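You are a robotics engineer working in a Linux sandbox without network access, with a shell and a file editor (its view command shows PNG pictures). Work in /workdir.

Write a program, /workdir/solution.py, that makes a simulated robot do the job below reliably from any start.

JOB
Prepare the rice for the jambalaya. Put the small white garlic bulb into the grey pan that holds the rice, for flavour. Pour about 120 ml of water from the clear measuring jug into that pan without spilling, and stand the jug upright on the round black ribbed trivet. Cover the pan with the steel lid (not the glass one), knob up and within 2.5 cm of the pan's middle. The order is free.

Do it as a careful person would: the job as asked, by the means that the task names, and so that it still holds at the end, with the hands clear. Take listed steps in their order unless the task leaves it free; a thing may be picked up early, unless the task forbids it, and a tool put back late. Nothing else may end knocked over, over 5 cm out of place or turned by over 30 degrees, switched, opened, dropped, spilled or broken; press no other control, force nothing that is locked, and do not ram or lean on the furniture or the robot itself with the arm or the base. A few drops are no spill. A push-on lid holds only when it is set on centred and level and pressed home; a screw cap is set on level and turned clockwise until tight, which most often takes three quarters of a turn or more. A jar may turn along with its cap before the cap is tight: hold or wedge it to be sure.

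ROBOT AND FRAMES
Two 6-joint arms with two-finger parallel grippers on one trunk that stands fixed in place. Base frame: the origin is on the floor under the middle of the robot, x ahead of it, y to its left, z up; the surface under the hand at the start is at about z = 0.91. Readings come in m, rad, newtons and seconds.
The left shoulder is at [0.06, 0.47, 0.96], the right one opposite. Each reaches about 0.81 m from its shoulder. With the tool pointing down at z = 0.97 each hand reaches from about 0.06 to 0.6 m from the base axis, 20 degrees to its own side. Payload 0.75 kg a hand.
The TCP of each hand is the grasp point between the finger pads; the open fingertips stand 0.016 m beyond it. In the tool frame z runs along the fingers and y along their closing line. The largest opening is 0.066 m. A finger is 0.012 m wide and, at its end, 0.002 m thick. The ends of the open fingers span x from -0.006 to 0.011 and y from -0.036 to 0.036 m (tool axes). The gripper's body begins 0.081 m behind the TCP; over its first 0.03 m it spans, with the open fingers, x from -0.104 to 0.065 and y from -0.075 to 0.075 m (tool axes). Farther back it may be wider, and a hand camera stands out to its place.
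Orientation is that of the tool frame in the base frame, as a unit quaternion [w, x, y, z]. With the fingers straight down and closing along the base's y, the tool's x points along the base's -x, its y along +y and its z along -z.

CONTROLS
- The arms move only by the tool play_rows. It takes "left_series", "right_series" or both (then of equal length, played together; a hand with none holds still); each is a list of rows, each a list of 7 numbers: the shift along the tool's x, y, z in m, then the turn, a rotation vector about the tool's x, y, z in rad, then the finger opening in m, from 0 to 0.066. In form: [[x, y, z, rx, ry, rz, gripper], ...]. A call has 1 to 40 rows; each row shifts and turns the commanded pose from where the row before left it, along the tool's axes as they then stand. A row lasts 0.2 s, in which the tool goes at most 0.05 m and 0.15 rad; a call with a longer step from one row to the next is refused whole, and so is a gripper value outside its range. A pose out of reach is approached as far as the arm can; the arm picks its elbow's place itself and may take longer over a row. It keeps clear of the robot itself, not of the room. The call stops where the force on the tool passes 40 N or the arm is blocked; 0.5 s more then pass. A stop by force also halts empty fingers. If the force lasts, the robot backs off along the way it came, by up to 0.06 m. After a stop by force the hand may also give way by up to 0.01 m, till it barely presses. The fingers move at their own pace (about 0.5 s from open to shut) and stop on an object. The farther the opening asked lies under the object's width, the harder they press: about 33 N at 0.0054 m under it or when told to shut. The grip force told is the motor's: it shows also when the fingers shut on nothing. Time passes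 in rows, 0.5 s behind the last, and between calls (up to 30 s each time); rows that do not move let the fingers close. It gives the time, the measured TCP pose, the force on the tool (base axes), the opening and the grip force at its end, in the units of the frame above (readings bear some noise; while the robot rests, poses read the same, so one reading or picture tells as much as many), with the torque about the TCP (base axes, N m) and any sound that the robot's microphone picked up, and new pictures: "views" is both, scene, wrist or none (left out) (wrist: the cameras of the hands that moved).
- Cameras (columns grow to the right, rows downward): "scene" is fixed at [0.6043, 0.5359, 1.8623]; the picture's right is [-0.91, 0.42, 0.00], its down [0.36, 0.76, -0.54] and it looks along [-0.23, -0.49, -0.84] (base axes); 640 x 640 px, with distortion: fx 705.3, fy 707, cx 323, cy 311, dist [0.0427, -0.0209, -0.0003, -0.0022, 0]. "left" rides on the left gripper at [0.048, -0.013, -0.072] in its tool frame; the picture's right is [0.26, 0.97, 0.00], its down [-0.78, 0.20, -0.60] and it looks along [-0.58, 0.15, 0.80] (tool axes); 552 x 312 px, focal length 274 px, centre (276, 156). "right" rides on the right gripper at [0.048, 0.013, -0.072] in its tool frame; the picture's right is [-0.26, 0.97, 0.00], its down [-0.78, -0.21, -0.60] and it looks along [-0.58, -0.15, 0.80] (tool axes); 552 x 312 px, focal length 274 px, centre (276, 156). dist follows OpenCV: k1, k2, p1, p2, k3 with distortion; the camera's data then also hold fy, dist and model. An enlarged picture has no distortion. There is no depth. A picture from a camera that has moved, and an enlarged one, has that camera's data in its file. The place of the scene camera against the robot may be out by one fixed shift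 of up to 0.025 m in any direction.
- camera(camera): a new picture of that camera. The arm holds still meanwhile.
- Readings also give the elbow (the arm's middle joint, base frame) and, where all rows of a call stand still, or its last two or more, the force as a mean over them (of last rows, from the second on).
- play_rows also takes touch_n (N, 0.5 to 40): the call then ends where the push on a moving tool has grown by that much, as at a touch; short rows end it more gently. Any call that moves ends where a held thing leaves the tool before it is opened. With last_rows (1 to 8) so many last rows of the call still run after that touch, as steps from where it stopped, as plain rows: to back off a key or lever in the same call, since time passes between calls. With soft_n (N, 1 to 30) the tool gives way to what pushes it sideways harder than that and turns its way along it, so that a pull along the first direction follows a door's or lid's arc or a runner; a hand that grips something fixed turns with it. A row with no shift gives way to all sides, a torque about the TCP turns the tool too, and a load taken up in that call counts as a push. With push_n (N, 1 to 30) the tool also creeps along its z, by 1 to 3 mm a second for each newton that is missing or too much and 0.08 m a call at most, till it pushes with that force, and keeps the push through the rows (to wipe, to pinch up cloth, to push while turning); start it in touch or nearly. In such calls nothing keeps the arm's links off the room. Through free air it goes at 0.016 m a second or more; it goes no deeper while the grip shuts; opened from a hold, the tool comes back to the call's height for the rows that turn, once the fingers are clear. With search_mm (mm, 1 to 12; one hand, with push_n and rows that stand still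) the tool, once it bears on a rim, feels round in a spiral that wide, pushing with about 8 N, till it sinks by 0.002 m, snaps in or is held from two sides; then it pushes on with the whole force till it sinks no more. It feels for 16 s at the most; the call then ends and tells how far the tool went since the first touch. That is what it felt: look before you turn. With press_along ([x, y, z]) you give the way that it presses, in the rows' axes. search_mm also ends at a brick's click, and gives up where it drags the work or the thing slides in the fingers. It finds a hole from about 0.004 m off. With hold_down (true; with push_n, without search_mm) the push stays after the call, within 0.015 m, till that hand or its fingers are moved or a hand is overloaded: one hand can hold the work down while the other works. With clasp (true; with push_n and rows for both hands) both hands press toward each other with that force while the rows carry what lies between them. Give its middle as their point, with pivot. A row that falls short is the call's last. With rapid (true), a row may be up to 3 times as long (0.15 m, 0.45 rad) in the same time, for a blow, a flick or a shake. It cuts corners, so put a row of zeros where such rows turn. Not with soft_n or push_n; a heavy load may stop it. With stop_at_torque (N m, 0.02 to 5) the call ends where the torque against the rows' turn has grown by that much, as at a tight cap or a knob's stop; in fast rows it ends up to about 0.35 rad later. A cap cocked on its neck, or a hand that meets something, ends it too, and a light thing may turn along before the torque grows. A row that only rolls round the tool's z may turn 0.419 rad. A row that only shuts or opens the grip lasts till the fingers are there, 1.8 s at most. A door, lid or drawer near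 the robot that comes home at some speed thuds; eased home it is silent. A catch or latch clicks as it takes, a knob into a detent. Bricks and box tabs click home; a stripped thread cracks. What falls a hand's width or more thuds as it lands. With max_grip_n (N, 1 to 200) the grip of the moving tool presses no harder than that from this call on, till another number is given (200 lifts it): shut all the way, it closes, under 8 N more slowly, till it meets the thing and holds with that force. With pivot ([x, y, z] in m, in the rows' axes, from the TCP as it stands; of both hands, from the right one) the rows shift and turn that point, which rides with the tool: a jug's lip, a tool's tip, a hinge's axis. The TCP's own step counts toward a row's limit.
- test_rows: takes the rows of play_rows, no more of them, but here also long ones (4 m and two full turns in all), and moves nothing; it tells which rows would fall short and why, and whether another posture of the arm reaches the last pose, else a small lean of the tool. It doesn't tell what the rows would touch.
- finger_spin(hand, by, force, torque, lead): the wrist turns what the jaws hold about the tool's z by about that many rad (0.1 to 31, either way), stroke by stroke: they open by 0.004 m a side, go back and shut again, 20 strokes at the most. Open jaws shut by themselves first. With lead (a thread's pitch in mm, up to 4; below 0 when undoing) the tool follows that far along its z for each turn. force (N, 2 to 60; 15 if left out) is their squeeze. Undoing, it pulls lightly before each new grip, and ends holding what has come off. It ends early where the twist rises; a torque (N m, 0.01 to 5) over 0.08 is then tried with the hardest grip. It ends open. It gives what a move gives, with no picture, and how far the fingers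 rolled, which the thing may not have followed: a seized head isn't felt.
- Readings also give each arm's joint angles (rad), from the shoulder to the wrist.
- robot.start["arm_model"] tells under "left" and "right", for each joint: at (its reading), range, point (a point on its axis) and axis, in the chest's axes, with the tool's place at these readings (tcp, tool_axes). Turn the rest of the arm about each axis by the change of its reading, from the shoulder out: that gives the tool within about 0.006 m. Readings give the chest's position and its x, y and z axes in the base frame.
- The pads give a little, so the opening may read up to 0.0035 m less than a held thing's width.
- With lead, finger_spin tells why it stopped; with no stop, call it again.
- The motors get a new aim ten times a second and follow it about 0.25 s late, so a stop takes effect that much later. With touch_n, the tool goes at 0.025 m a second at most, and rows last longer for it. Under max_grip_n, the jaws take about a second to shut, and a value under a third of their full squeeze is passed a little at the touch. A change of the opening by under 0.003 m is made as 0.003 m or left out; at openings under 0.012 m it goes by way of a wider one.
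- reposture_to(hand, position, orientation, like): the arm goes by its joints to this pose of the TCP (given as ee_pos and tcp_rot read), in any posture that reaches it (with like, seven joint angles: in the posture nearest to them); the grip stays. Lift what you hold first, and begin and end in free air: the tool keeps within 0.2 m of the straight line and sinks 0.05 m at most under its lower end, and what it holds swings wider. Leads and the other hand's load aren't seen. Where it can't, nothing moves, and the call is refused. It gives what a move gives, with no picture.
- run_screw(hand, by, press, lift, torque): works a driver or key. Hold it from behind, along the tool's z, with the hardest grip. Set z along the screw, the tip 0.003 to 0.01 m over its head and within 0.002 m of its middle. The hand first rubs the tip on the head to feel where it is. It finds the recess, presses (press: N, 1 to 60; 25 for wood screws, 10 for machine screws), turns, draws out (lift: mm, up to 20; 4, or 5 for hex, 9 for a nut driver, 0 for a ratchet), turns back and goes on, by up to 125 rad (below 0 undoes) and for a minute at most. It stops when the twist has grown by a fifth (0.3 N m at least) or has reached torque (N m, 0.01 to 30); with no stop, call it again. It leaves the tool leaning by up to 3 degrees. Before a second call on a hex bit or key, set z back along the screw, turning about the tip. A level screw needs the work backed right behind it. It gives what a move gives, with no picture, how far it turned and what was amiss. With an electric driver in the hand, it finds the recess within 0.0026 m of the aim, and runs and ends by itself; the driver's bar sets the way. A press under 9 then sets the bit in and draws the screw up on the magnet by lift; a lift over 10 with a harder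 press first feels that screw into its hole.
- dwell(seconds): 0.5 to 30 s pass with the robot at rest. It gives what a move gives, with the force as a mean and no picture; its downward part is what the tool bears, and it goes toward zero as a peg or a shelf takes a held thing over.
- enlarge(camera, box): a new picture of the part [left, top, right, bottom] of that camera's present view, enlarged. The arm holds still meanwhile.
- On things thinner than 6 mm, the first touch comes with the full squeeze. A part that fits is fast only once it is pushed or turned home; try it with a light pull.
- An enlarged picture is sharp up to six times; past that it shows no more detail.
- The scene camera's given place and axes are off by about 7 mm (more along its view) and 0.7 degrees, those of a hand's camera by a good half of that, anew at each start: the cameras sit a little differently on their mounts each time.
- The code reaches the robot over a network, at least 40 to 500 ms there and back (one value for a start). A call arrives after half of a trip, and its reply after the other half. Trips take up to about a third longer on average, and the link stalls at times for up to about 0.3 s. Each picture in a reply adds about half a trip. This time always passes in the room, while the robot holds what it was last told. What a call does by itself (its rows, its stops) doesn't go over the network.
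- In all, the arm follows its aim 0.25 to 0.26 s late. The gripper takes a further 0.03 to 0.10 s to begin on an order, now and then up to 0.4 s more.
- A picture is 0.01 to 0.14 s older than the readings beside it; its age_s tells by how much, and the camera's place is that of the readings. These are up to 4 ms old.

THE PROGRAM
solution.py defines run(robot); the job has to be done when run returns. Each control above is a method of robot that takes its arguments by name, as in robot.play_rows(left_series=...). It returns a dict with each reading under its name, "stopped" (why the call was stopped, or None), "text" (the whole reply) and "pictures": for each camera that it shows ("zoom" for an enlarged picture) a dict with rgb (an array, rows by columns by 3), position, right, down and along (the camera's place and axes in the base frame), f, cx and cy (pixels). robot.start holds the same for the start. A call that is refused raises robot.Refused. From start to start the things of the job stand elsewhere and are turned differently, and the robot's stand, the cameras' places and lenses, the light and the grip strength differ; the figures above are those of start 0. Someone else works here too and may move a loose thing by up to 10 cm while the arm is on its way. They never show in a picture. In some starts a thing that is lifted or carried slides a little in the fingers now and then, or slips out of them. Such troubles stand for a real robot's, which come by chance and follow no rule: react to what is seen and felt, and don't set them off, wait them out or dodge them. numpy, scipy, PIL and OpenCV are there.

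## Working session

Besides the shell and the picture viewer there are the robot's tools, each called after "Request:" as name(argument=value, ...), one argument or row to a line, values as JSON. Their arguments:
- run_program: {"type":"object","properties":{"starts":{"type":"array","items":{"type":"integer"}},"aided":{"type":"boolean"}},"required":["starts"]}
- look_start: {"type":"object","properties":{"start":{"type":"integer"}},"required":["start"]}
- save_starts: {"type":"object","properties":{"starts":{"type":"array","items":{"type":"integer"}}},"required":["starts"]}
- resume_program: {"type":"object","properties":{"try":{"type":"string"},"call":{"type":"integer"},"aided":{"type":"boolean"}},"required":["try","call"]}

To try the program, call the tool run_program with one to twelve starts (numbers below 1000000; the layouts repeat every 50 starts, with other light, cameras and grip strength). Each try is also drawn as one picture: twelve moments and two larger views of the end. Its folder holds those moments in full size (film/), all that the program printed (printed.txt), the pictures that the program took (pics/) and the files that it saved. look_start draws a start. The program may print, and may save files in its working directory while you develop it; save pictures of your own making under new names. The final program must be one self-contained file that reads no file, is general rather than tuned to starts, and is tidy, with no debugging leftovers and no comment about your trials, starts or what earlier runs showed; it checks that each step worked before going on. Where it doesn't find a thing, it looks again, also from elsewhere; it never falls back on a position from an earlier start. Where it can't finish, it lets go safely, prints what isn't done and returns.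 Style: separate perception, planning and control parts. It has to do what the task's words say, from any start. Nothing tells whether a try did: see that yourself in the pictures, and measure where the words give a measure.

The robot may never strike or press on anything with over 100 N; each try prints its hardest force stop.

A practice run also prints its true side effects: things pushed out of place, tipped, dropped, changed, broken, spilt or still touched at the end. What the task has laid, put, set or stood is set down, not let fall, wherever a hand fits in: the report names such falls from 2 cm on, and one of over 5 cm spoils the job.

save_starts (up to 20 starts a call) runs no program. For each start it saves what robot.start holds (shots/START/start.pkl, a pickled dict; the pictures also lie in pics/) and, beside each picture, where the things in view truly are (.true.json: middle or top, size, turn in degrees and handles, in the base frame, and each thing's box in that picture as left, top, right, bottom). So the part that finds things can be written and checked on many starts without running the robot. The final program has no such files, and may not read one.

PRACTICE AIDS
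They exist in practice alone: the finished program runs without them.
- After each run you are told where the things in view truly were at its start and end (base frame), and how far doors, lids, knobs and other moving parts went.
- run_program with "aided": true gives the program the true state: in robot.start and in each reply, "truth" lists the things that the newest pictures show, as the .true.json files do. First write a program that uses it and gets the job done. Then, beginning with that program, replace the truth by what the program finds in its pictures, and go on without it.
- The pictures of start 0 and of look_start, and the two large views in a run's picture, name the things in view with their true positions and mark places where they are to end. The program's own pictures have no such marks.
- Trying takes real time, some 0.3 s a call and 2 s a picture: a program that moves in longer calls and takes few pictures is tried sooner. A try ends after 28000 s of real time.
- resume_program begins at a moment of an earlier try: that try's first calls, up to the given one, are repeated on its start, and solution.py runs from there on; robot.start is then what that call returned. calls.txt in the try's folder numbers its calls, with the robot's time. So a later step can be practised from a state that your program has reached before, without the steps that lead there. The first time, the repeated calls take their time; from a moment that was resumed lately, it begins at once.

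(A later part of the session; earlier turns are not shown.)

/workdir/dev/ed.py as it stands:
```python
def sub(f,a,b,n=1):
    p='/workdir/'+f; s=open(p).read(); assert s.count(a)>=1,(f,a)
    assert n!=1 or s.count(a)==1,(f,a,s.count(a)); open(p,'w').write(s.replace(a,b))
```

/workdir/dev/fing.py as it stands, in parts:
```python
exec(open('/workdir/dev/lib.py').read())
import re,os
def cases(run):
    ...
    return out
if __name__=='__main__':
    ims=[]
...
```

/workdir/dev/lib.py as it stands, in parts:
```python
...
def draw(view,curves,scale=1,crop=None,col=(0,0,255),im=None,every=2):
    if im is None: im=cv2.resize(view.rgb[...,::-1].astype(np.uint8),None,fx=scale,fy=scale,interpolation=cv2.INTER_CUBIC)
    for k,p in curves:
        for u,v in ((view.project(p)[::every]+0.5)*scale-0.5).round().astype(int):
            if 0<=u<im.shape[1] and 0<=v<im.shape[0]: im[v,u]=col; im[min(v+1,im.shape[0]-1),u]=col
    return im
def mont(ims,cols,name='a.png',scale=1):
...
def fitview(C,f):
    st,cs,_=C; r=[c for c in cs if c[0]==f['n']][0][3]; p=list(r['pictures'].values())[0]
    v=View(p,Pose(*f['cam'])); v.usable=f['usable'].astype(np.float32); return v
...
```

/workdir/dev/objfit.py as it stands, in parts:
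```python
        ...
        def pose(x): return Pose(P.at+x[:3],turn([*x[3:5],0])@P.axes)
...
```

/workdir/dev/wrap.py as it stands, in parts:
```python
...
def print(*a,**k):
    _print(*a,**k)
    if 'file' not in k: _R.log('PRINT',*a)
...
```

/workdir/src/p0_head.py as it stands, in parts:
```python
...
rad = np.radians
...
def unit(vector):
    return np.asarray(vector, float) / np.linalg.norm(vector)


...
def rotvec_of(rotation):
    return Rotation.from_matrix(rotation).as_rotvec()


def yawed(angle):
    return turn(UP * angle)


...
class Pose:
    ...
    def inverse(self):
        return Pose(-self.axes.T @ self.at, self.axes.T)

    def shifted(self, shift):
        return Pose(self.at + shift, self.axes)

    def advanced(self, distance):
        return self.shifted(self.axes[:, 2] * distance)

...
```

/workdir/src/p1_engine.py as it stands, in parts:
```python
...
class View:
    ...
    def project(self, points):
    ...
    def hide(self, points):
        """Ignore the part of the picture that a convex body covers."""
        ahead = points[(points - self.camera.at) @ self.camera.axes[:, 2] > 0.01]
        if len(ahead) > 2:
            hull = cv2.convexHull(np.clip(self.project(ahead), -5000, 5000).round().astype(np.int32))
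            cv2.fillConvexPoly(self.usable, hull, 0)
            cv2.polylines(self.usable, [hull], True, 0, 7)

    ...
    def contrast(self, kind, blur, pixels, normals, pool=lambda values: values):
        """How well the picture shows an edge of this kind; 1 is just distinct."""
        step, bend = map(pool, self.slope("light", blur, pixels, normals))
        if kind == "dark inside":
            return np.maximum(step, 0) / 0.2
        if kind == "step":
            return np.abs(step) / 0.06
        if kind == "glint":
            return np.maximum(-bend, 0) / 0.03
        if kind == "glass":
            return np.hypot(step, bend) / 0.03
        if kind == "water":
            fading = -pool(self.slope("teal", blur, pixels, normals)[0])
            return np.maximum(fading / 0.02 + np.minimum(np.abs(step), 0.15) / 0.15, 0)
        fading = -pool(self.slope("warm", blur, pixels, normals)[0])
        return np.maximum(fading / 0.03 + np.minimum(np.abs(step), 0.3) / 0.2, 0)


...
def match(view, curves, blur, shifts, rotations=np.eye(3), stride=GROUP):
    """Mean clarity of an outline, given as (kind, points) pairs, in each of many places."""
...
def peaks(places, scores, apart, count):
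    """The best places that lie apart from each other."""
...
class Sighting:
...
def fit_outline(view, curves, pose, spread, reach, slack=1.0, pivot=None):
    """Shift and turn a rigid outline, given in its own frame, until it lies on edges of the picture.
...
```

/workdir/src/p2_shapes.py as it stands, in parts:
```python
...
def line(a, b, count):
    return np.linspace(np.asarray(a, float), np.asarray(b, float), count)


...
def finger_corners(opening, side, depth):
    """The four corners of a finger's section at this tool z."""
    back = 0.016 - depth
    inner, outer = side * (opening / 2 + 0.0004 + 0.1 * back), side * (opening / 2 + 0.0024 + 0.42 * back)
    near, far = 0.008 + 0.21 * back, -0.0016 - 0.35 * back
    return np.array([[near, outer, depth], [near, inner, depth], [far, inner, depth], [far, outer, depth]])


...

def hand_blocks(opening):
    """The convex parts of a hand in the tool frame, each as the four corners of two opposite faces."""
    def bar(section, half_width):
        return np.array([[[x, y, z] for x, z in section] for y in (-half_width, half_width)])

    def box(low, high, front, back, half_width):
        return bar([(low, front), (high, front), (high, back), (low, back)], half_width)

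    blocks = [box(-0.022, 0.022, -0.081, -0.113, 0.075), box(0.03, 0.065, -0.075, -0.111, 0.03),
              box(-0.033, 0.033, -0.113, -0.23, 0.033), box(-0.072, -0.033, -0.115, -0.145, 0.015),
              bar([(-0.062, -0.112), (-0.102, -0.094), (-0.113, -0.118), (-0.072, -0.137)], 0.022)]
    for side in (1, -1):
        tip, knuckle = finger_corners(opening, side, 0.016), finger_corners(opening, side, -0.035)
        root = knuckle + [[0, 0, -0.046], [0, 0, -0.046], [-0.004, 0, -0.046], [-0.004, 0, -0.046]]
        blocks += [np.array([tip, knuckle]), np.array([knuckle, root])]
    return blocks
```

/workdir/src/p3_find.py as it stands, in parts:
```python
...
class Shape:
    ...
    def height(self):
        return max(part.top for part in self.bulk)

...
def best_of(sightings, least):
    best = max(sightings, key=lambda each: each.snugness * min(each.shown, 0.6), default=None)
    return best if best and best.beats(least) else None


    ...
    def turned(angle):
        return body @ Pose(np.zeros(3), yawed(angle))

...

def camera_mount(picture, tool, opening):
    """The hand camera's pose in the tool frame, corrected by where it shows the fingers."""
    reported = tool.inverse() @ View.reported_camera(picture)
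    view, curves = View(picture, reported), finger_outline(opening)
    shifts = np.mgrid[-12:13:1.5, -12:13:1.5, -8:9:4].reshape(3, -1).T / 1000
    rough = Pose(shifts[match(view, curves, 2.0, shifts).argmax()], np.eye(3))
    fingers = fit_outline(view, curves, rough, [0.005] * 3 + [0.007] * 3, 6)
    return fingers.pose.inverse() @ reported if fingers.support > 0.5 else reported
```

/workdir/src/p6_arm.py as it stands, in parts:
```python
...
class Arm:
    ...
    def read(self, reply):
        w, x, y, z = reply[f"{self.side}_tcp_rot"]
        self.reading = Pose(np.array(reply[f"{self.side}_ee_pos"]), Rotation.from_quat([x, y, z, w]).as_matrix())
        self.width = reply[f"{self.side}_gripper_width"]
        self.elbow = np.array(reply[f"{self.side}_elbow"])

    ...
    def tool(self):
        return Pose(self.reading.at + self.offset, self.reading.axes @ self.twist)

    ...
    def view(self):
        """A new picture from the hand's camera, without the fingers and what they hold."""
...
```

View /workdir/pics/a.png

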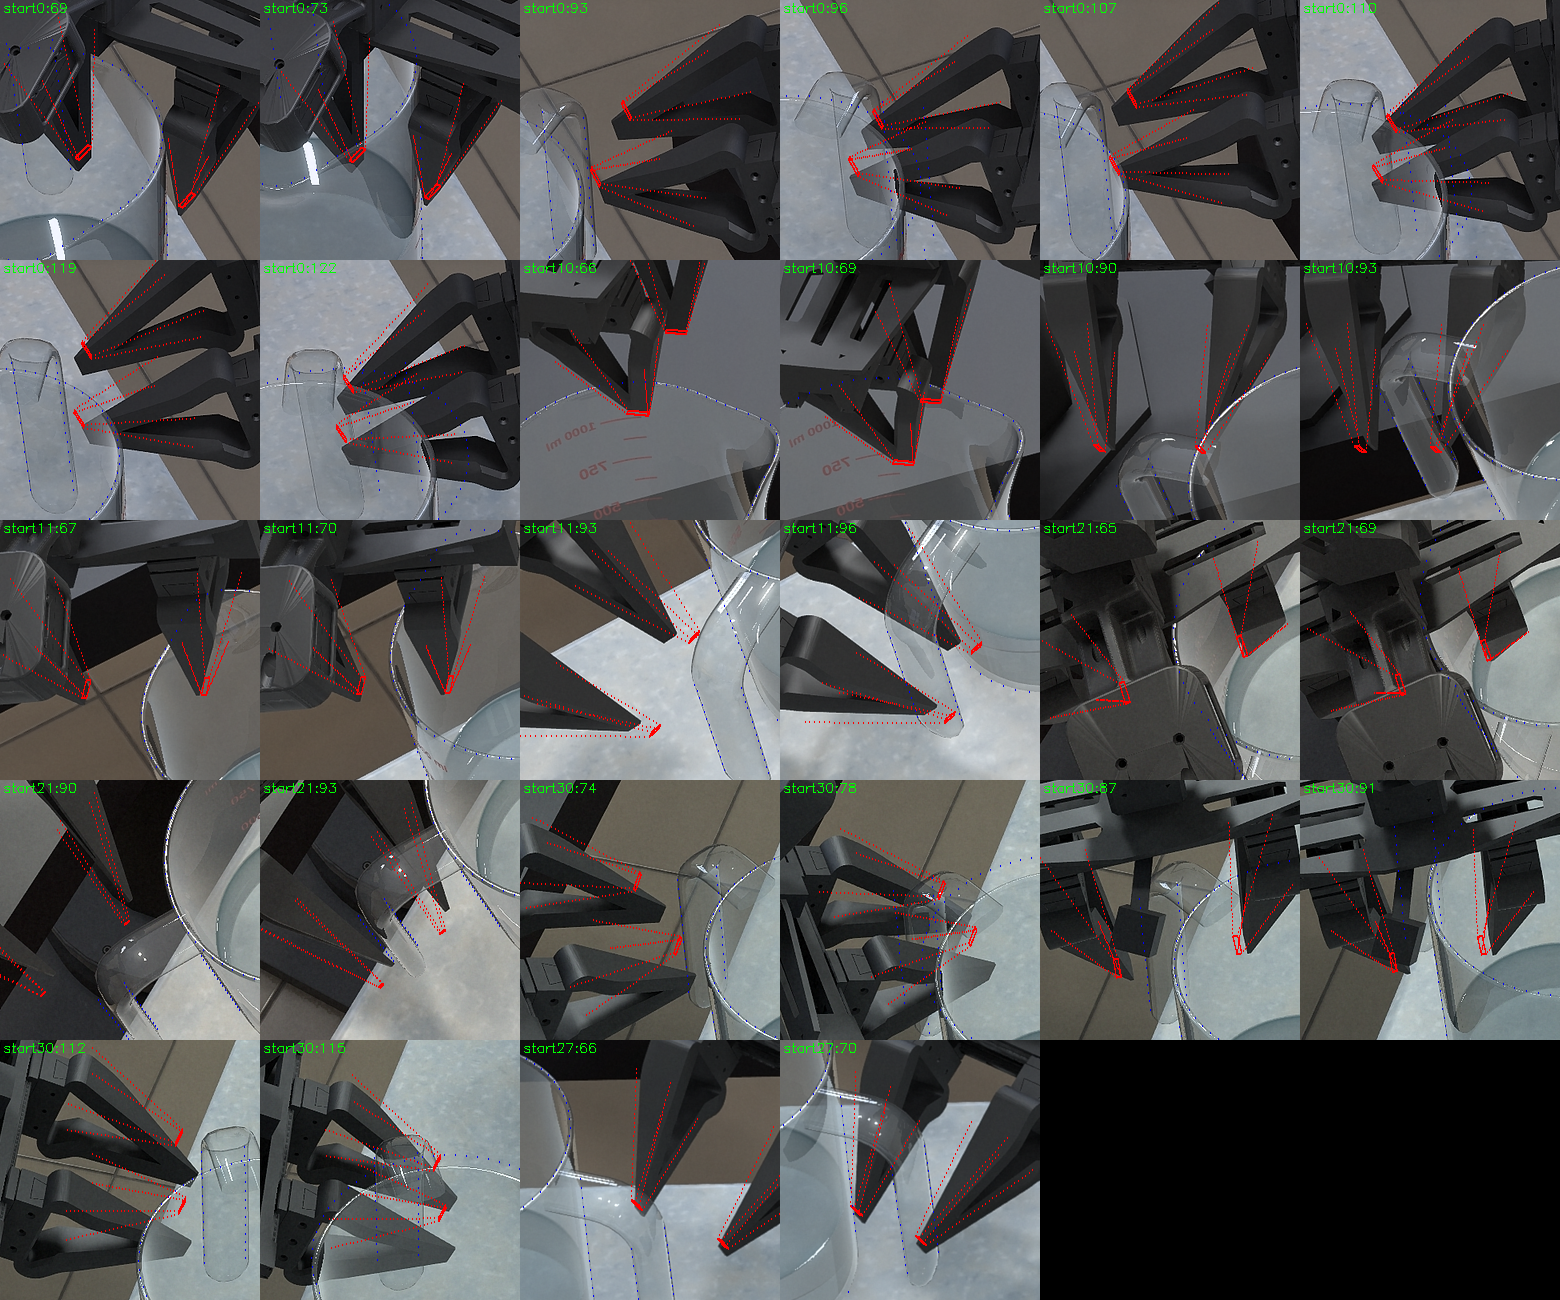

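```bash
cd /workdir
sed -n 1,30p src/p2_shapes.py; cat dev/ed.py
python3 - <<'EOF'
import sys; sys.path.insert(0,'/workdir/dev')
from ed import sub
sub('src/p2_shapes.py','''def hand_blocks(opening):''','''def finger_silhouette(eye, opening):
    """The outline of both fingertips, seen from a place in the tool frame."""
    right = unit(np.cross([0.01, 0.0, 1.0], eye))
    picture_axes, curves = np.array([right, np.cross(unit(eye), right)]), []
    for side in (1, -1):
        corners = np.concatenate([finger_corners(opening, side, depth) for depth in (0.016, -0.03)])
        hull = cv2.convexHull((1000 * corners @ picture_axes.T).astype(np.float32), returnPoints=False).ravel()
        for a, b in zip(hull, np.roll(hull, -1)):
            if min(a, b) < 4 and np.linalg.norm(picture_axes @ (corners[a] - corners[b])) > 0.004:
                curves.append(("finger", line(corners[a], corners[b], 16 if max(a, b) < 4 else 40)))
    return curves


def hand_blocks(opening):''')
sub('src/p1_engine.py','''        if kind == "step":''','''        if kind == "finger":
            return np.maximum(step, -0.3 * step) / 0.15
        if kind == "step":''')
sub('src/p3_find.py','''def camera_mount(''','''def sight_fingers(view, tool, opening, across):
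    """The tool's pose by its fingertips, in a picture from afar; their height is taken as known."""
    curves = finger_silhouette(tool.inverse()(view.camera.at), opening)
    ticks = np.arange(-across, across + 0.001, 0.002)
    shifts = np.stack(np.meshgrid(ticks, ticks, 0.0), axis=-1).reshape(-1, 3)
    scores = match(view, [(kind, tool(points)) for kind, points in curves], 3.0, shifts)
    sightings = [fit_outline(view, curves, tool.shifted(shift), [0.004, 0.004, 1e-4] + [0.04] * 3, 7, 1.5, tool.at)
                 for shift in peaks(shifts, scores, 0.005, 4)]
    return best_of(sightings, 0.4)


def camera_mount(''')
EOF
cat > dev/fing2.py <<'EOF'
src=open('/workdir/dev/fing.py').read().split("if __name__")[0]; exec(src)
ims=[]
for run in sys.argv[3:]:
    for run,n,stage,C,f,T,w in cases(run):
        if stage not in eval(sys.argv[2]): continue
        v=fitview(C,f); v.usable[3:-3,3:-3]=1
        for b in hand_blocks(w)[:5]: v.hide(T(b.reshape(-1,3)))
        t0=time.time(); s=sight_fingers(v,T,w,0.024); t=time.time()-t0
        cs=finger_silhouette(T.inverse()(v.camera.at),w)
        im=draw(v,[(k,T(p)) for k,p in cs],1,every=4,col=(255,0,0))
        if s: draw(v,[(k,s.pose(p)) for k,p in cs],im=im,every=1)
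        c=np.clip(v.project(T.advanced(-0.01).at),130,510).astype(int); im=im[c[1]-130:c[1]+130,c[0]-130:c[0]+130].copy()
        cv2.putText(im,f'{run[9:]}:{n} '+(f'{s.support:.2f} {s.snugness:.2f} {s.shown:.2f}' if s else 'none'),(3,12),0,0.45,(0,255,0),1); ims.append(im)
        if s: print(run,n,stage,f'{s.support:.2f} {s.snugness:.2f} {s.shown:.2f} world',np.round((s.pose.at-T.at)*1000),'tool',np.round(T.inverse()(s.pose.at)*1000),np.degrees(rotvec_of(s.pose.axes@T.axes.T)).round(1),f'{t:.1f}s')
        else: print(run,n,stage,None)
mont(ims,int(sys.argv[1]))
EOF
python3 dev/fing2.py 6 "(2,3)" 018_start0 018_start10 018_start11 018_start21 018_start30 018_start27
```

```text
# ======================================================================================
# Perception: the things of the job
# ======================================================================================
# Each outline is given in the thing's own frame (origin under its middle, z up) as seen
# from an eye in that frame. The jug's x points from its axis to its handle.

PAN_HEIGHT, PAN_MOUTH, PAN_FLANGE, PAN_FLOOR = 0.104, 0.0828, 0.0965, 0.007
LID_RADIUS, LID_EDGE, KNOB_RADIUS, KNOB_UNDERSIDE, KNOB_TOP = 0.091, 0.0088, 0.0186, 0.0452, 0.0525
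TRIVET_RADIUS, TRIVET_HEIGHT = 0.09, 0.018
GARLIC_RADIUS, GARLIC_WAIST = 0.0268, 0.018
JUG_HEIGHT, JUG_FLOOR = 0.1445, 0.002
JUG_LIP = np.array([-0.071, 0.0, JUG_HEIGHT])
JUG_MARKS = np.array([JUG_FLOOR, 0.0186, 0.0348, 0.0506, 0.0656, 0.0798, 0.0938, 0.1073, 0.1203])
ML_PER_MARK = 125


def circle(radius, height, count=192, middle=np.pi, span=2 * np.pi):
    angles = middle + span * ((np.arange(count) + 0.5) / count - 0.5)
    return np.column_stack([radius * np.cos(angles), radius * np.sin(angles), np.full(count, height)])


def line(a, b, count):
    return np.linspace(np.asarray(a, float), np.asarray(b, float), count)


def flanks(kind, eye, heights, radii):
    """The two side edges of a body of revolution."""
    slope = np.gradient(radii, heights)
def sub(f,a,b,n=1):
    p='/workdir/'+f; s=open(p).read(); assert s.count(a)>=1,(f,a)
    assert n!=1 or s.count(a)==1,(f,a,s.count(a)); open(p,'w').write(s.replace(a,b))
018_start0 69 2 0.83 0.74 0.90 world [ 3.  6. -0.] tool [-6.  3.  0.] [0.4 1.2 0.3] 0.1s
018_start0 73 3 0.82 0.73 0.92 world [ 3.  5. -0.] tool [-6.  3.  0.] [-0.1  1.5  1.3] 0.1s
018_start0 93 2 0.67 0.58 1.00 world [ 2.  8. -0.] tool [ 2.  8. -3.] [-1.4  0.4  4.7] 0.1s
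018_start0 96 3 0.62 0.48 1.00 world [ 4.  9. -0.] tool [ 1. 10. -2.] [-2.   1.   4.6] 0.1s
018_start0 107 2 0.61 0.57 1.00 world [11.  9. -0.] tool [-1. 13.  5.] [-0.4  1.5  2.4] 0.1s
018_start0 110 3 0.55 0.52 1.00 world [11. 10. -1.] tool [-1. 15.  4.] [-1.1  2.1  2.6] 0.1s
018_start0 119 2 0.64 0.61 1.00 world [7. 8. 0.] tool [-1. 10.  2.] [1.7 0.4 1. ] 0.1s
018_start0 122 3 0.61 0.57 1.00 world [ 7. 12.  0.] tool [-1. 14.  1.] [1.1 0.7 2. ] 0.1s
018_start10 66 2 0.86 0.72 0.85 world [-0.  1.  0.] tool [-0.  1. -0.] [-1.1  0.2  0.3] 0.2s
018_start10 69 3 0.71 0.69 0.92 world [-1.  1.  0.] tool [-0.  1. -0.] [-1.1  2.1 -0.5] 0.2s
018_start10 90 2 0.66 0.55 1.00 world [-1.  4.  0.] tool [ 1.  3. -2.] [ 1.  -0.2  1.5] 0.1s
018_start10 93 3 0.46 0.42 1.00 world [-0.  4.  0.] tool [ 0.  4. -1.] [ 1.3 -0.1  1.6] 0.1s
018_start11 67 2 0.92 0.92 0.45 world [-1. -3. -0.] tool [-1. -3. -0.] [ 2.4 -1.1 -0.2] 0.1s
018_start11 70 3 0.80 0.79 0.57 world [-1. -3. -0.] tool [-1. -2.  0.] [ 2.1 -1.1 -0.7] 0.1s
018_start11 93 2 0.89 0.75 0.96 world [-6. -6.  1.] tool [ 4. -0. -7.] [-6.4  0.5  1.3] 0.1s
018_start11 96 3 0.90 0.73 1.00 world [-7. -5.  0.] tool [ 4.  1. -7.] [-6.1 -0.2  1.3] 0.1s
018_start21 65 2 0.82 0.79 0.55 world [0. 1. 0.] tool [0. 1. 0.] [ 0.5 -1.7 -1.7] 0.1s
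018_start21 69 3 0.88 0.87 0.50 world [ 1.  0. -0.] tool [-1.  1.  0.] [ 0.7 -1.6 -0.8] 0.2s
018_start21 90 2 0.41 0.38 0.72 world [-5.  9. -0.] tool [ 3.  7. -7.] [ 0.2 -0.5  2.2] 0.1s
018_start21 93 3 None
018_start30 74 2 0.87 0.72 1.00 world [ 15. -16.  -0.] tool [  0. -22.  -0.] [-0.4  1.2 -6.3] 0.1s
018_start30 78 3 0.46 0.38 1.00 world [ 11. -18.   0.] tool [  1. -21.  -4.] [-1.8  1.9 -0.1] 0.1s
018_start30 87 2 0.91 0.80 0.60 world [ 4. -1.  0.] tool [ 2. -3. -0.] [ 5.5 -0.9  0.5] 0.1s
018_start30 91 3 0.83 0.64 0.35 world [ 5. -0. -0.] tool [ 2. -4.  0.] [1.8 0.  1.4] 0.1s
018_start30 112 2 0.89 0.77 1.00 world [ 12. -23.  -0.] tool [ -1. -26.   4.] [-1.3  2.3 -6.2] 0.1s
018_start30 115 3 0.92 0.79 1.00 world [ 13. -22.  -0.] tool [ -2. -25.   4.] [-1.1  2.5 -6.1] 0.1s
018_start27 66 2 0.88 0.82 0.90 world [4. 1. 0.] tool [-1.  3.  3.] [ 0.2 -0.1 -1.6] 0.3s
018_start27 70 3 0.94 0.85 1.00 world [5. 2. 0.] tool [-1.  4.  3.] [-0.1 -0.5 -1.8] 0.2s
```

View /workdir/pics/a.png

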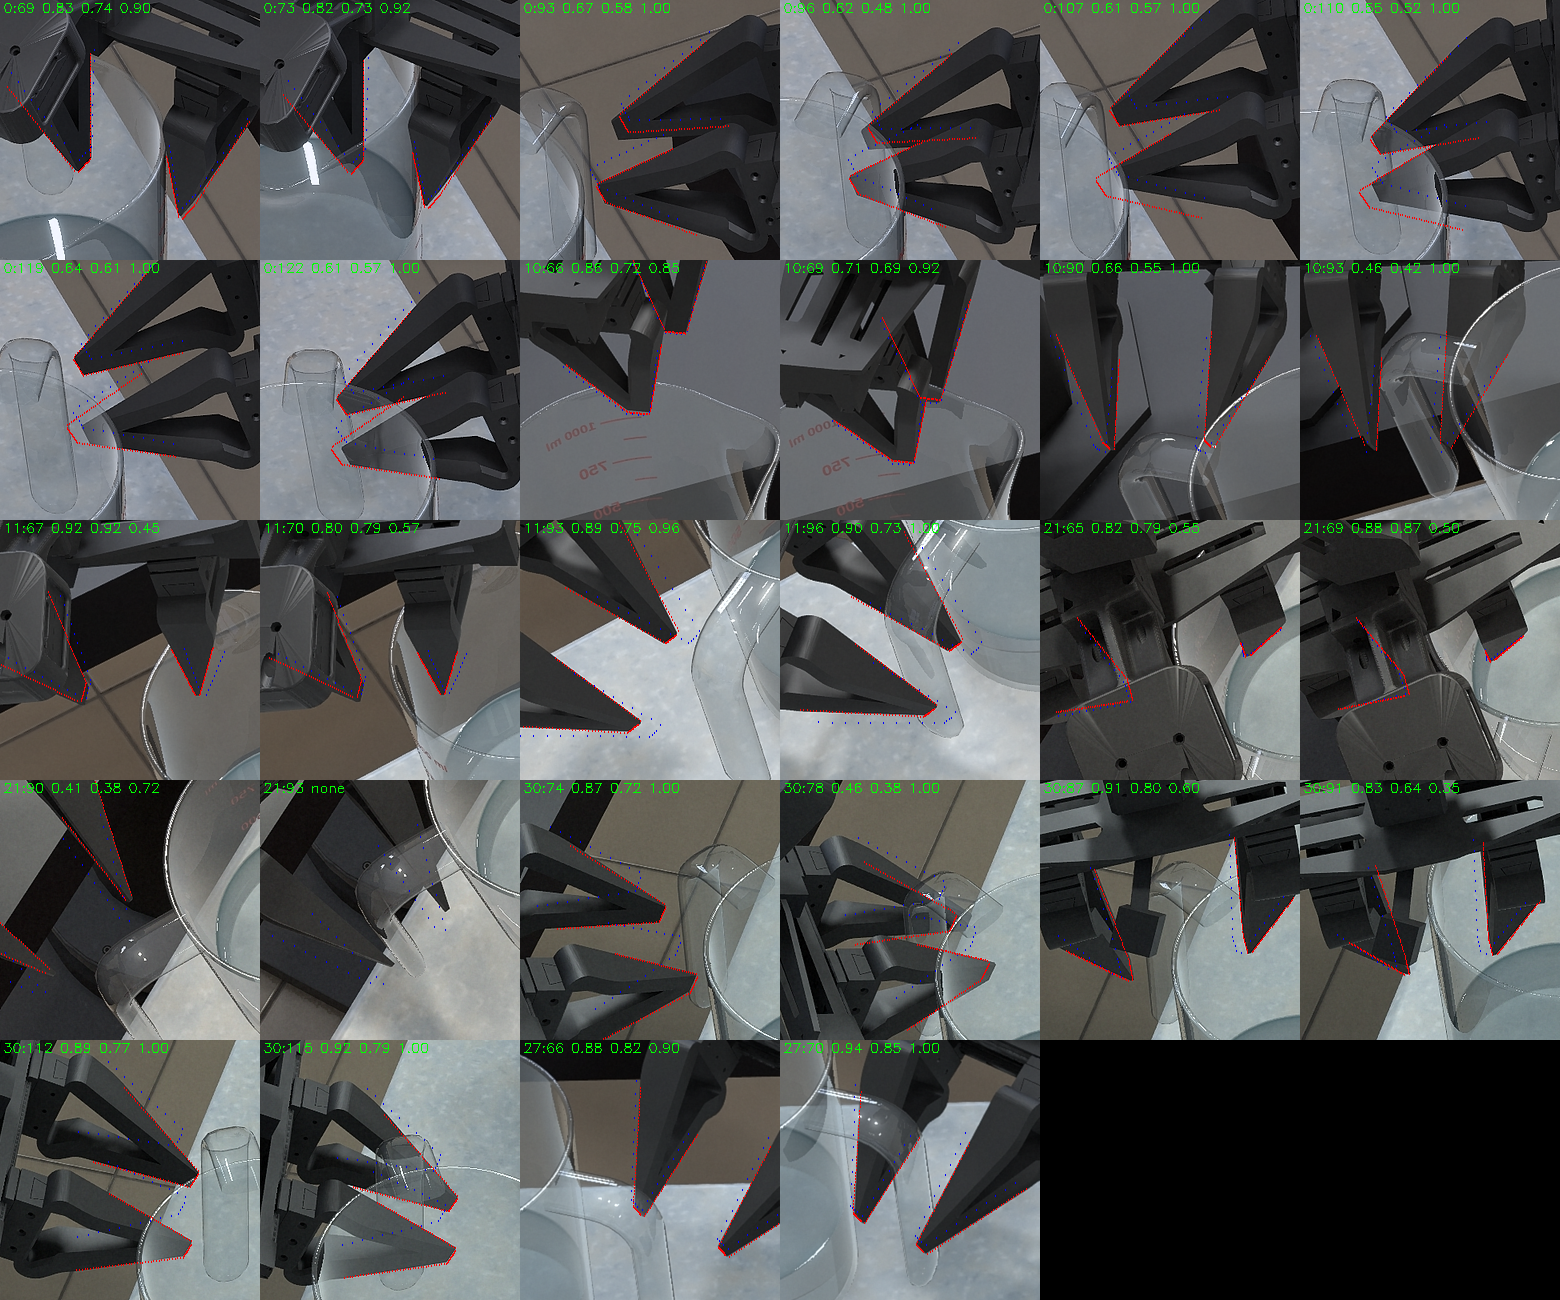

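```bash
cd /workdir; grep -n "" runs/018_start30/log.txt | sed -n '/plan the jug/,$p' | cut -c1-200 | grep -v "settle left" | head -70; grep -h -B2 "plan the jug" runs/018_start*/log.txt | grep register
```

```text
40:[69 195s] plan the jug 3.45 [ 0.3492 -0.1316  1.0067] heading 43 lean 69
41:[70 201s] settle right left [-1, 0, 4] 0.8deg q2 [-38, 4] offset [-2, -10, 3] twist [-4.1  0.3  2.9]
42:[71 201s] drift jug sup 0.88/0.82/1.00 shift [0, 1, -2] turn [0.3 0.  0. ] tilt 0.3 true [6, -7, -2] t0 y0
43:[73 205s] settle right left [-1, 2, 2] 0.7deg q2 [-38, 6] offset [-2, -10, 3] twist [-4.1  0.3  2.9]
44:[74 205s] drift jug sup 0.95/0.86/1.00 shift [-1, 2, -3] turn [ 0.3 -0.  -0.7] tilt 0.3 true [6, -7, -3] t0 y-0
45:[76 208s] settle right left [1, -2, 0] 0.6deg q2 [-38, 6] offset [-2, -10, 3] twist [-4.1  0.3  2.9]
46:[77 211s] settle right left [-1, 0, 1] 0.3deg q2 [-38, 2] offset [-2, -10, 3] twist [-4.1  0.3  2.9]
47:[78 211s] drift jug sup 0.28/0.21/1.00 REJECTED shift [3, -3, -3] turn [0.  0.2 0.9] tilt 0.2 true [0, -4, -3] t0 y0
48:[80 215s] PRINT Trying again, because the jug is not where it was.
49:[81 215s] confirm jug sup 0.89/0.81/1.00 shift [9, -6, -2] turn [ 0.3 -0.   2.1] tilt 0.3 true [6, -6, -2] t0 y1
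50:[81 215s] water 349.9 keeps at 58.25
51:[83 219s] register sup 0.76/0.62 tcp [-4, 0, 0] turn [ 3.4  3.  -2.4]
52:[83 219s] plan the jug 4.11 [ 0.383  -0.2154  1.0367] heading 116 lean 6
53:[84 225s] settle right left [-1, 0, -1] 0.3deg q2 [-36, 8] offset [-2, -10, 3] twist [-4.2  0.3  2.8]
54:[85 225s] drift jug sup 0.91/0.83/0.95 shift [0, 1, -2] turn [ 0.3  0.  -0.5] tilt 0.3 true [6, -6, -2] t0 y1
55:[86 227s] settle right left [0, 0, -1] 0.2deg q2 [-35, 8] offset [-2, -10, 3] twist [-4.2  0.3  2.8]
56:[87 227s] drift jug sup 0.89/0.83/0.79 shift [0, 1, -2] turn [ 0.4 -0.  -0.6] tilt 0.4 true [6, -6, -2] t0 y1
57:[88 230s] settle right left [0, -1, -1] 0.2deg q2 [-35, 8] offset [-2, -10, 3] twist [-4.2  0.3  2.8]
58:[90 233s] settle right left [0, 0, -2] 0.2deg q2 [-34, 4] offset [-2, -10, 3] twist [-4.2  0.3  2.8]
59:[91 233s] drift jug sup 0.95/0.90/0.61 shift [0, 1, -2] turn [ 0.4  0.  -0.4] tilt 0.4 true [6, -6, -2] t0 y1
60:[91 233s] settle right left [0, 0, -2] 0.2deg q2 [-34, 4] offset [-2, -10, 3] twist [-4.2  0.3  2.8]
61:[92 234s] grip jug rim=True width 0.0026 truth [0.424, -0.177, 0.985]
62:[94 237s] sight_held jug sup 0.87/0.78/0.74 shift [7, 4, 4] turn [ 2.8 -4.3 -1.6] tilt 2.5 true [8, -6, 2] t2 y1
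63:[94 237s] plan turn the jug 1.99 [ 0.3792 -0.1846  1.0788] heading 87 lean 4
64:[95 244s] settle right left [2, 0, -1] 0.1deg q2 [-49, -7] offset [1, -7, 1] twist [-4.2  0.3  2.8]
65:[96 244s] sight_held jug sup 0.89/0.78/0.84 shift [-2, -1, -3] turn [-0.9  2.5 -0.5] tilt 2.7 true [1, -10, 1] t3 y-0
66:[97 248s] settle right left [-1, -1, 0] 0.2deg q2 [-54, -7] offset [1, -6, 1] twist [-4.2  0.3  2.8]
67:[101 256s] lower left [-1, 0, 2] truth [0.426, -0.173, 0.983]
68:[103 258s] release width 0.0358 tool [ 0.3785 -0.1879  1.0394]
69:[106 265s] confirm jug sup 0.89/0.80/1.00 shift [1, 0, -2] turn [ 0.3 -0.   0.1] tilt 0.3 true [5, -8, -2] t0 y1
70:[106 265s] water 349.9 keeps at 58.25
71:[108 270s] register sup 0.76/0.61 tcp [-4, 1, 0] turn [ 3.4  2.9 -2.5]
72:[108 270s] plan the jug 2.00 [ 0.396  -0.1073  1.0067] heading 19 lean 69
73:[109 275s] settle right left [-3, 2, 0] 1.0deg q2 [-35, 2] offset [-1, -8, 2] twist [-4.2  0.3  3. ]
74:[110 275s] drift jug sup 0.94/0.85/1.00 shift [0, 1, -2] turn [ 0.4  0.  -0.1] tilt 0.4 true [5, -7, -2] t0 y1
75:[111 278s] settle right left [-1, 2, 0] 0.6deg q2 [-35, 3] offset [-1, -8, 2] twist [-4.2  0.3  3. ]
76:[112 278s] drift jug sup 0.95/0.85/1.00 shift [0, 1, -2] turn [ 0.3  0.  -0.1] tilt 0.3 true [5, -8, -2] t0 y1
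77:[113 280s] settle right left [1, -1, 1] 0.4deg q2 [-35, -4] offset [-1, -8, 2] twist [-4.2  0.3  3. ]
78:[114 282s] settle right left [0, 1, 1] 0.5deg q2 [-35, 1] offset [-1, -8, 2] twist [-4.2  0.3  3. ]
79:[115 282s] drift jug sup 0.89/0.75/1.00 shift [3, -5, -3] turn [ 0.3 -0.1 -0.4] tilt 0.3 true [5, -7, -3] t0 y0
80:[115 282s] settle right left [0, 1, 1] 0.5deg q2 [-35, 1] offset [-1, -8, 2] twist [-4.2  0.3  3. ]
81:[116 284s] grip jug rim=False width 0.006 truth [0.418, -0.193, 0.982]
82:[118 286s] sight_held jug sup 0.84/0.77/1.00 shift [-2, -16, -5] turn [ 1.7 -0.7 -4.5] tilt 6.8 true [0, -1, 8] t7 y-0
83:[119 286s] confirm pan sup 0.89/0.73/1.00 shift [0, 0, 0] turn [-0.  0.  0.] tilt 0.0 true [6, -7, 0] t0
84:[119 286s] plan the side of the pan 4.93 [0.2397 0.1399 1.1003] heading 82 lean 70
85:[121 300s] settle right left [1, -1, 2] 0.6deg q2 [-61, -17] offset [3, -24, 0] twist [-4.2  0.3  3. ]
86:[122 300s] sight_held jug sup 0.78/0.66/0.90 shift [10, 9, 10] turn [3.3 0.4 0.1] tilt 2.8 true [4, 1, 3] t2 y-1
87:[124 304s] settle right left [-1, 0, 1] 0.7deg q2 [-66, -17] offset [13, -17, 12] twist [-4.2  0.3  3. ]
88:[125 304s] sight_held jug sup 0.79/0.65/0.82 shift [0, 1, 0] turn [-0.1  0.1 -0.1] tilt 0.5 true [4, -4, 1] t1 y-1
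89:[126 304s] sight_held jug sup 0.77/0.64/0.83 shift [0, 0, 3] turn [0.1 0.2 3.1] tilt 0.6 true [4, -5, 1] t1 y2
90:[126 304s] water 352.2 keeps at 58.14
91:[130 334s] settle right left [1, -3, -3] 2.1deg q2 [-66, -18] offset [13, -16, 12] twist [-4.2  0.3  3. ]
92:[131 334s] drift pan sup 0.89/0.72/1.00 shift [0, 1, 0] turn [ 0.  0. -0.] tilt 0.0 true [6, -7, 0] t0
93:[138 372s] tip aimed 60.13 reached 60.51
94:[139 372s] sight_held jug sup 0.81/0.66/0.83 shift [0, -1, 0] turn [-0.3  0.4  2.5] tilt 1.5 true [3, -5, 1] t2 y2
95:[139 372s] water 317.4 keeps at 59.72
96:[142 400s] settle right left [0, 0, -5] 1.2deg q2 [-63, -19] offset [13, -16, 12] twist [-4.2  0.3  3. ]
97:[143 400s] drift pan sup 0.88/0.66/1.00 shift [-1, -1, 1] turn [-0.   0.1  0. ] tilt 0.1 true [5, -8, 1] t0
98:[150 439s] tip aimed 64.64 reached 63.68
99:[151 439s] sight_held jug sup 0.79/0.68/0.82 shift [0, 0, 0] turn [-0.4 -0.   0.1] tilt 1.2 true [3, -4, 2] t2 y-1
100:[151 439s] water 254.9 keeps at 62.71
101:[154 467s] settle right left [1, 0, -6] 1.1deg q2 [-61, -19] offset [13, -16, 12] twist [-4.2  0.3  3. ]
102:[155 467s] drift pan sup 0.88/0.66/1.00 shift [-1, -1, 1] turn [-0.   0.1  0. ] tilt 0.1 true [5, -8, 1] t0
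103:[162 507s] tip aimed 64.83 reached 64.30
104:[163 507s] sight_held jug sup 0.82/0.69/0.83 shift [0, -1, 0] turn [-0.7  0.4  2.5] tilt 2.2 true [3, -6, 2] t2 y2
105:[163 507s] water 236.3 keeps at 63.65
106:[164 507s] confirm trivet sup 0.80/0.77/1.00 shift [0, -2, 3] turn [ 0.4 -0.   0. ] tilt 0.4 true [5, -11, 3] t0
107:[164 507s] plan the place for the jug 0.42 [ 0.6258 -0.1953  1.0638] heading 11 lean 67
108:[167 526s] settle right left [3, 2, 3] 1.0deg q2 [-59, -5] offset [13, -16, 12] twist [-4.2  0.3  3. ]
109:[168 526s] sight_held jug sup 0.78/0.65/0.97 shift [-11, -8, -10] turn [-0.5  3.4  1.9] tilt 4.4 true [1, -10, 4] t5 y1
[64 189s] register sup 0.58/0.53 tcp [7, -4, 0] turn [-6.2 -1.7  1.1]
[89 247s] register sup 0.56/0.53 tcp [6, -4, 0] turn [-6.4 -1.6  1.5]
[101 272s] register sup 0.58/0.53 tcp [4, -3, 1] turn [-7.9 -2.   2.6]
[115 298s] register sup 0.59/0.53 tcp [6, -6, 0] turn [-4.9 -0.9  0.3]
[61 156s] register sup 0.73/0.70 tcp [2, -5, -2] turn [-0.9 -0.7 -0.4]
[86 204s] register sup 0.75/0.75 tcp [1, -5, -1] turn [-1.  -0.6 -0.5]
[62 181s] register sup 0.71/0.62 tcp [0, 2, 3] turn [-1.4 -5.3  0.7]
[88 236s] register sup 0.72/0.61 tcp [1, 0, 1] turn [-1.2 -5.4  1.2]
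[59 145s] register sup 0.75/0.57 tcp [-3, 4, -1] turn [-1.7 -2.1  1.3]
[86 204s] register sup 0.78/0.62 tcp [-3, 5, -1] turn [-1.8 -2.   1.1]
[72 174s] register sup 0.75/0.39 tcp [-13, 1, 2] turn [ 1.6  1.6 -0.4]
[80 196s] register None
[83 200s] register None
[62 168s] register sup 0.74/0.54 tcp [1, -6, 1] turn [ 0.1  1.4 -2. ]
[69 195s] register sup 0.77/0.65 tcp [-4, 0, 0] turn [ 3.3  3.  -2.4]
[83 219s] register sup 0.76/0.62 tcp [-4, 0, 0] turn [ 3.4  3.  -2.4]
[108 270s] register sup 0.76/0.61 tcp [-4, 1, 0] turn [ 3.4  2.9 -2.5]
```

```bash
cd /workdir; python3 - <<'EOF'
import sys; sys.path.insert(0,'/workdir/dev')
from ed import sub
sub('src/p3_find.py','''    """The tool's pose by its fingertips, in a picture from afar; their height is taken as known."""
    curves = finger_silhouette(tool.inverse()(view.camera.at), opening)
    ticks = np.arange(-across, across + 0.001, 0.002)
    shifts = np.stack(np.meshgrid(ticks, ticks, 0.0), axis=-1).reshape(-1, 3)
    scores = match(view, [(kind, tool(points)) for kind, points in curves], 3.0, shifts)
    sightings = [fit_outline(view, curves, tool.shifted(shift), [0.004, 0.004, 1e-4] + [0.04] * 3, 7, 1.5, tool.at)
                 for shift in peaks(shifts, scores, 0.005, 4)]
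    return best_of(sightings, 0.4)
''','''    """The tool's pose by its fingertips, in a picture from afar.

    That does not show their depth, so it is chosen to keep them near the expected place, above all its height.
    """
    curves = finger_silhouette(tool.inverse()(view.camera.at), opening)
    ticks = np.arange(-across, across + 0.001, 0.002)
    shifts, sightings = np.stack(np.meshgrid(ticks, ticks, 0.0), axis=-1).reshape(-1, 3), []
    for swing in rad([-7, 0, 7]):
        guess = tool.turned(yawed(swing), tool.at)
        scores = match(view, [(kind, guess(points)) for kind, points in curves], 3.0, shifts)
        for start in map(guess.shifted, peaks(shifts, scores, 0.005, 3)):
            sightings.append(fit_outline(view, curves, start, [0.004, 0.004, 1e-4] + [0.06] * 3, 7, 1.5, start.at))
    best = best_of(sightings, 0.4)
    if not best:
        return None
    ray, weights = best.pose.at - view.camera.at, np.array([1, 1, 3.5])
    return best.pose.shifted(ray * ((weights * ray) @ (tool.at - best.pose.at)) / ((weights * ray) @ ray))
''')
sub('dev/fing2.py',"t0=time.time(); s=sight_fingers(v,T,w,0.024); t=time.time()-t0","t0=time.time(); P=sight_fingers(v,T,w,0.028); t=time.time()-t0; s=P and Sighting(P,LAST[0].support,LAST[0].shown,LAST[0].snugness)")
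sub('dev/fing2.py',"ims=[]\n","ims=[]; LAST=[0]; _b=best_of\ndef best_of(a,b):\n    LAST[0]=_b(a,b); return LAST[0]\n")
EOF
python3 dev/fing2.py 6 "(1,2)" 018_start0 018_start10 018_start11 018_start21 018_start30 018_start27 017_start7 017_start15
```

```text
018_start0 66 1 0.90 0.79 0.85 world [ 3.  4. -1.] tool [-4.  2.  2.] [1.1 1.  0.1] 0.2s
018_start0 69 2 0.83 0.74 0.90 world [ 3.  4. -2.] tool [-5.  2.  2.] [0.2 1.3 0.3] 0.2s
018_start0 91 1 None
018_start0 93 2 0.82 0.69 1.00 world [ 4.  7. -3.] tool [ 3.  8. -1.] [ 0.3 -5.2  9.3] 0.2s
018_start0 103 1 0.93 0.86 0.40 world [ 8. -7.  1.] tool [-9. -2.  6.] [-1.6 -2.3  5.9] 0.2s
018_start0 107 2 0.83 0.72 1.00 world [ 6.  5. -2.] tool [1. 7. 3.] [ 1.4 -5.8  9.9] 0.2s
018_start0 117 1 0.93 0.92 0.38 world [ 3. -1.  0.] tool [-3.  0.  2.] [-1.3 -2.3 -0.6] 0.2s
018_start0 119 2 0.86 0.76 1.00 world [ 3.  7. -3.] tool [2. 8. 1.] [-2.1 -3.7  7.9] 0.2s
018_start10 63 1 0.90 0.76 0.58 world [-1.  0.  0.] tool [ 0.  1. -0.] [-1.  -0.2  2. ] 0.2s
018_start10 66 2 0.86 0.72 0.85 world [-0.  1.  0.] tool [-0.  1. -0.] [-1.2  0.2  0.3] 0.2s
018_start10 88 1 None
018_start10 90 2 0.66 0.55 1.00 world [-1.  4.  0.] tool [ 1.  3. -3.] [ 1.  -1.2  2.9] 0.2s
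018_start11 64 1 0.84 0.83 0.45 world [-4.  0.  1.] tool [ 3. -2. -1.] [ 1.3 -0.2 -6.9] 0.2s
018_start11 67 2 0.85 0.84 0.50 world [ 2. -5. -1.] tool [-5. -3.  1.] [ 4.2 -1.6  7.1] 0.2s
018_start11 91 1 0.58 0.49 0.42 world [-5. -8.  1.] tool [ 8. -2. -5.] [-3.8  1.7 -6.8] 0.2s
018_start11 93 2 0.93 0.80 0.96 world [-6. -6.  1.] tool [ 4. -1. -7.] [-7.1  1.5  1.5] 0.2s
018_start21 62 1 0.68 0.66 0.59 world [-2.  3.  0.] tool [ 3.  1. -1.] [-0.4 -1.9 -6. ] 0.2s
018_start21 65 2 0.79 0.79 0.55 world [0. 1. 0.] tool [ 0.  1. -0.] [ 0.5 -1.8 -1.8] 0.2s
018_start21 88 1 0.96 0.95 0.38 world [-2.  5.  1.] tool [ 2.  4. -3.] [ 1.  -0.7  1.7] 0.2s
018_start21 90 2 0.44 0.38 0.75 world [-4.  9.  1.] tool [ 2.  7. -7.] [0.8 0.3 3. ] 0.2s
018_start30 71 1 0.83 0.79 0.46 world [ 4. -6. -2.] tool [ 2. -7.  1.] [ 0.2 -1.1 -3.8] 0.2s
018_start30 74 2 0.87 0.74 1.00 world [ 13. -13.  -4.] tool [  4. -18.   3.] [-0.4  0.6 -7. ] 0.2s
018_start30 85 1 0.93 0.82 0.73 world [ 4. -0. -0.] tool [ 2. -4.  1.] [ 5.9 -1.   0.8] 0.2s
018_start30 87 2 0.91 0.83 0.60 world [ 4. -0. -0.] tool [ 2. -3.  0.] [ 6.  -0.9  0.1] 0.2s
018_start30 110 1 0.72 0.71 0.50 world [  3. -10.  -3.] tool [  3. -11.   2.] [-1.7  2.7 -0.7] 0.2s
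018_start30 112 2 0.89 0.78 1.00 world [ 11. -18.  -6.] tool [  4. -20.   6.] [-1.4  2.5 -6.4] 0.2s
018_start27 64 1 0.72 0.71 0.40 world [ 3.  2. -1.] tool [-1.  3.  2.] [-0.4 -1.  -0.1] 0.2s
018_start27 66 2 0.88 0.82 0.90 world [ 4.  1. -1.] tool [-0.  3.  3.] [ 0.2 -0.1 -1.6] 0.2s
017_start7 56 1 None
017_start7 58 2 None
017_start15 56 1 0.86 0.83 0.38 world [-1. -2. -0.] tool [ 2. -2. -0.] [-1.   1.1  3.5] 0.2s
017_start15 58 2 0.94 0.86 0.96 world [ 1. -5. -1.] tool [ 1. -5.  1.] [-0.7  1.9 -1.6] 0.2s
```

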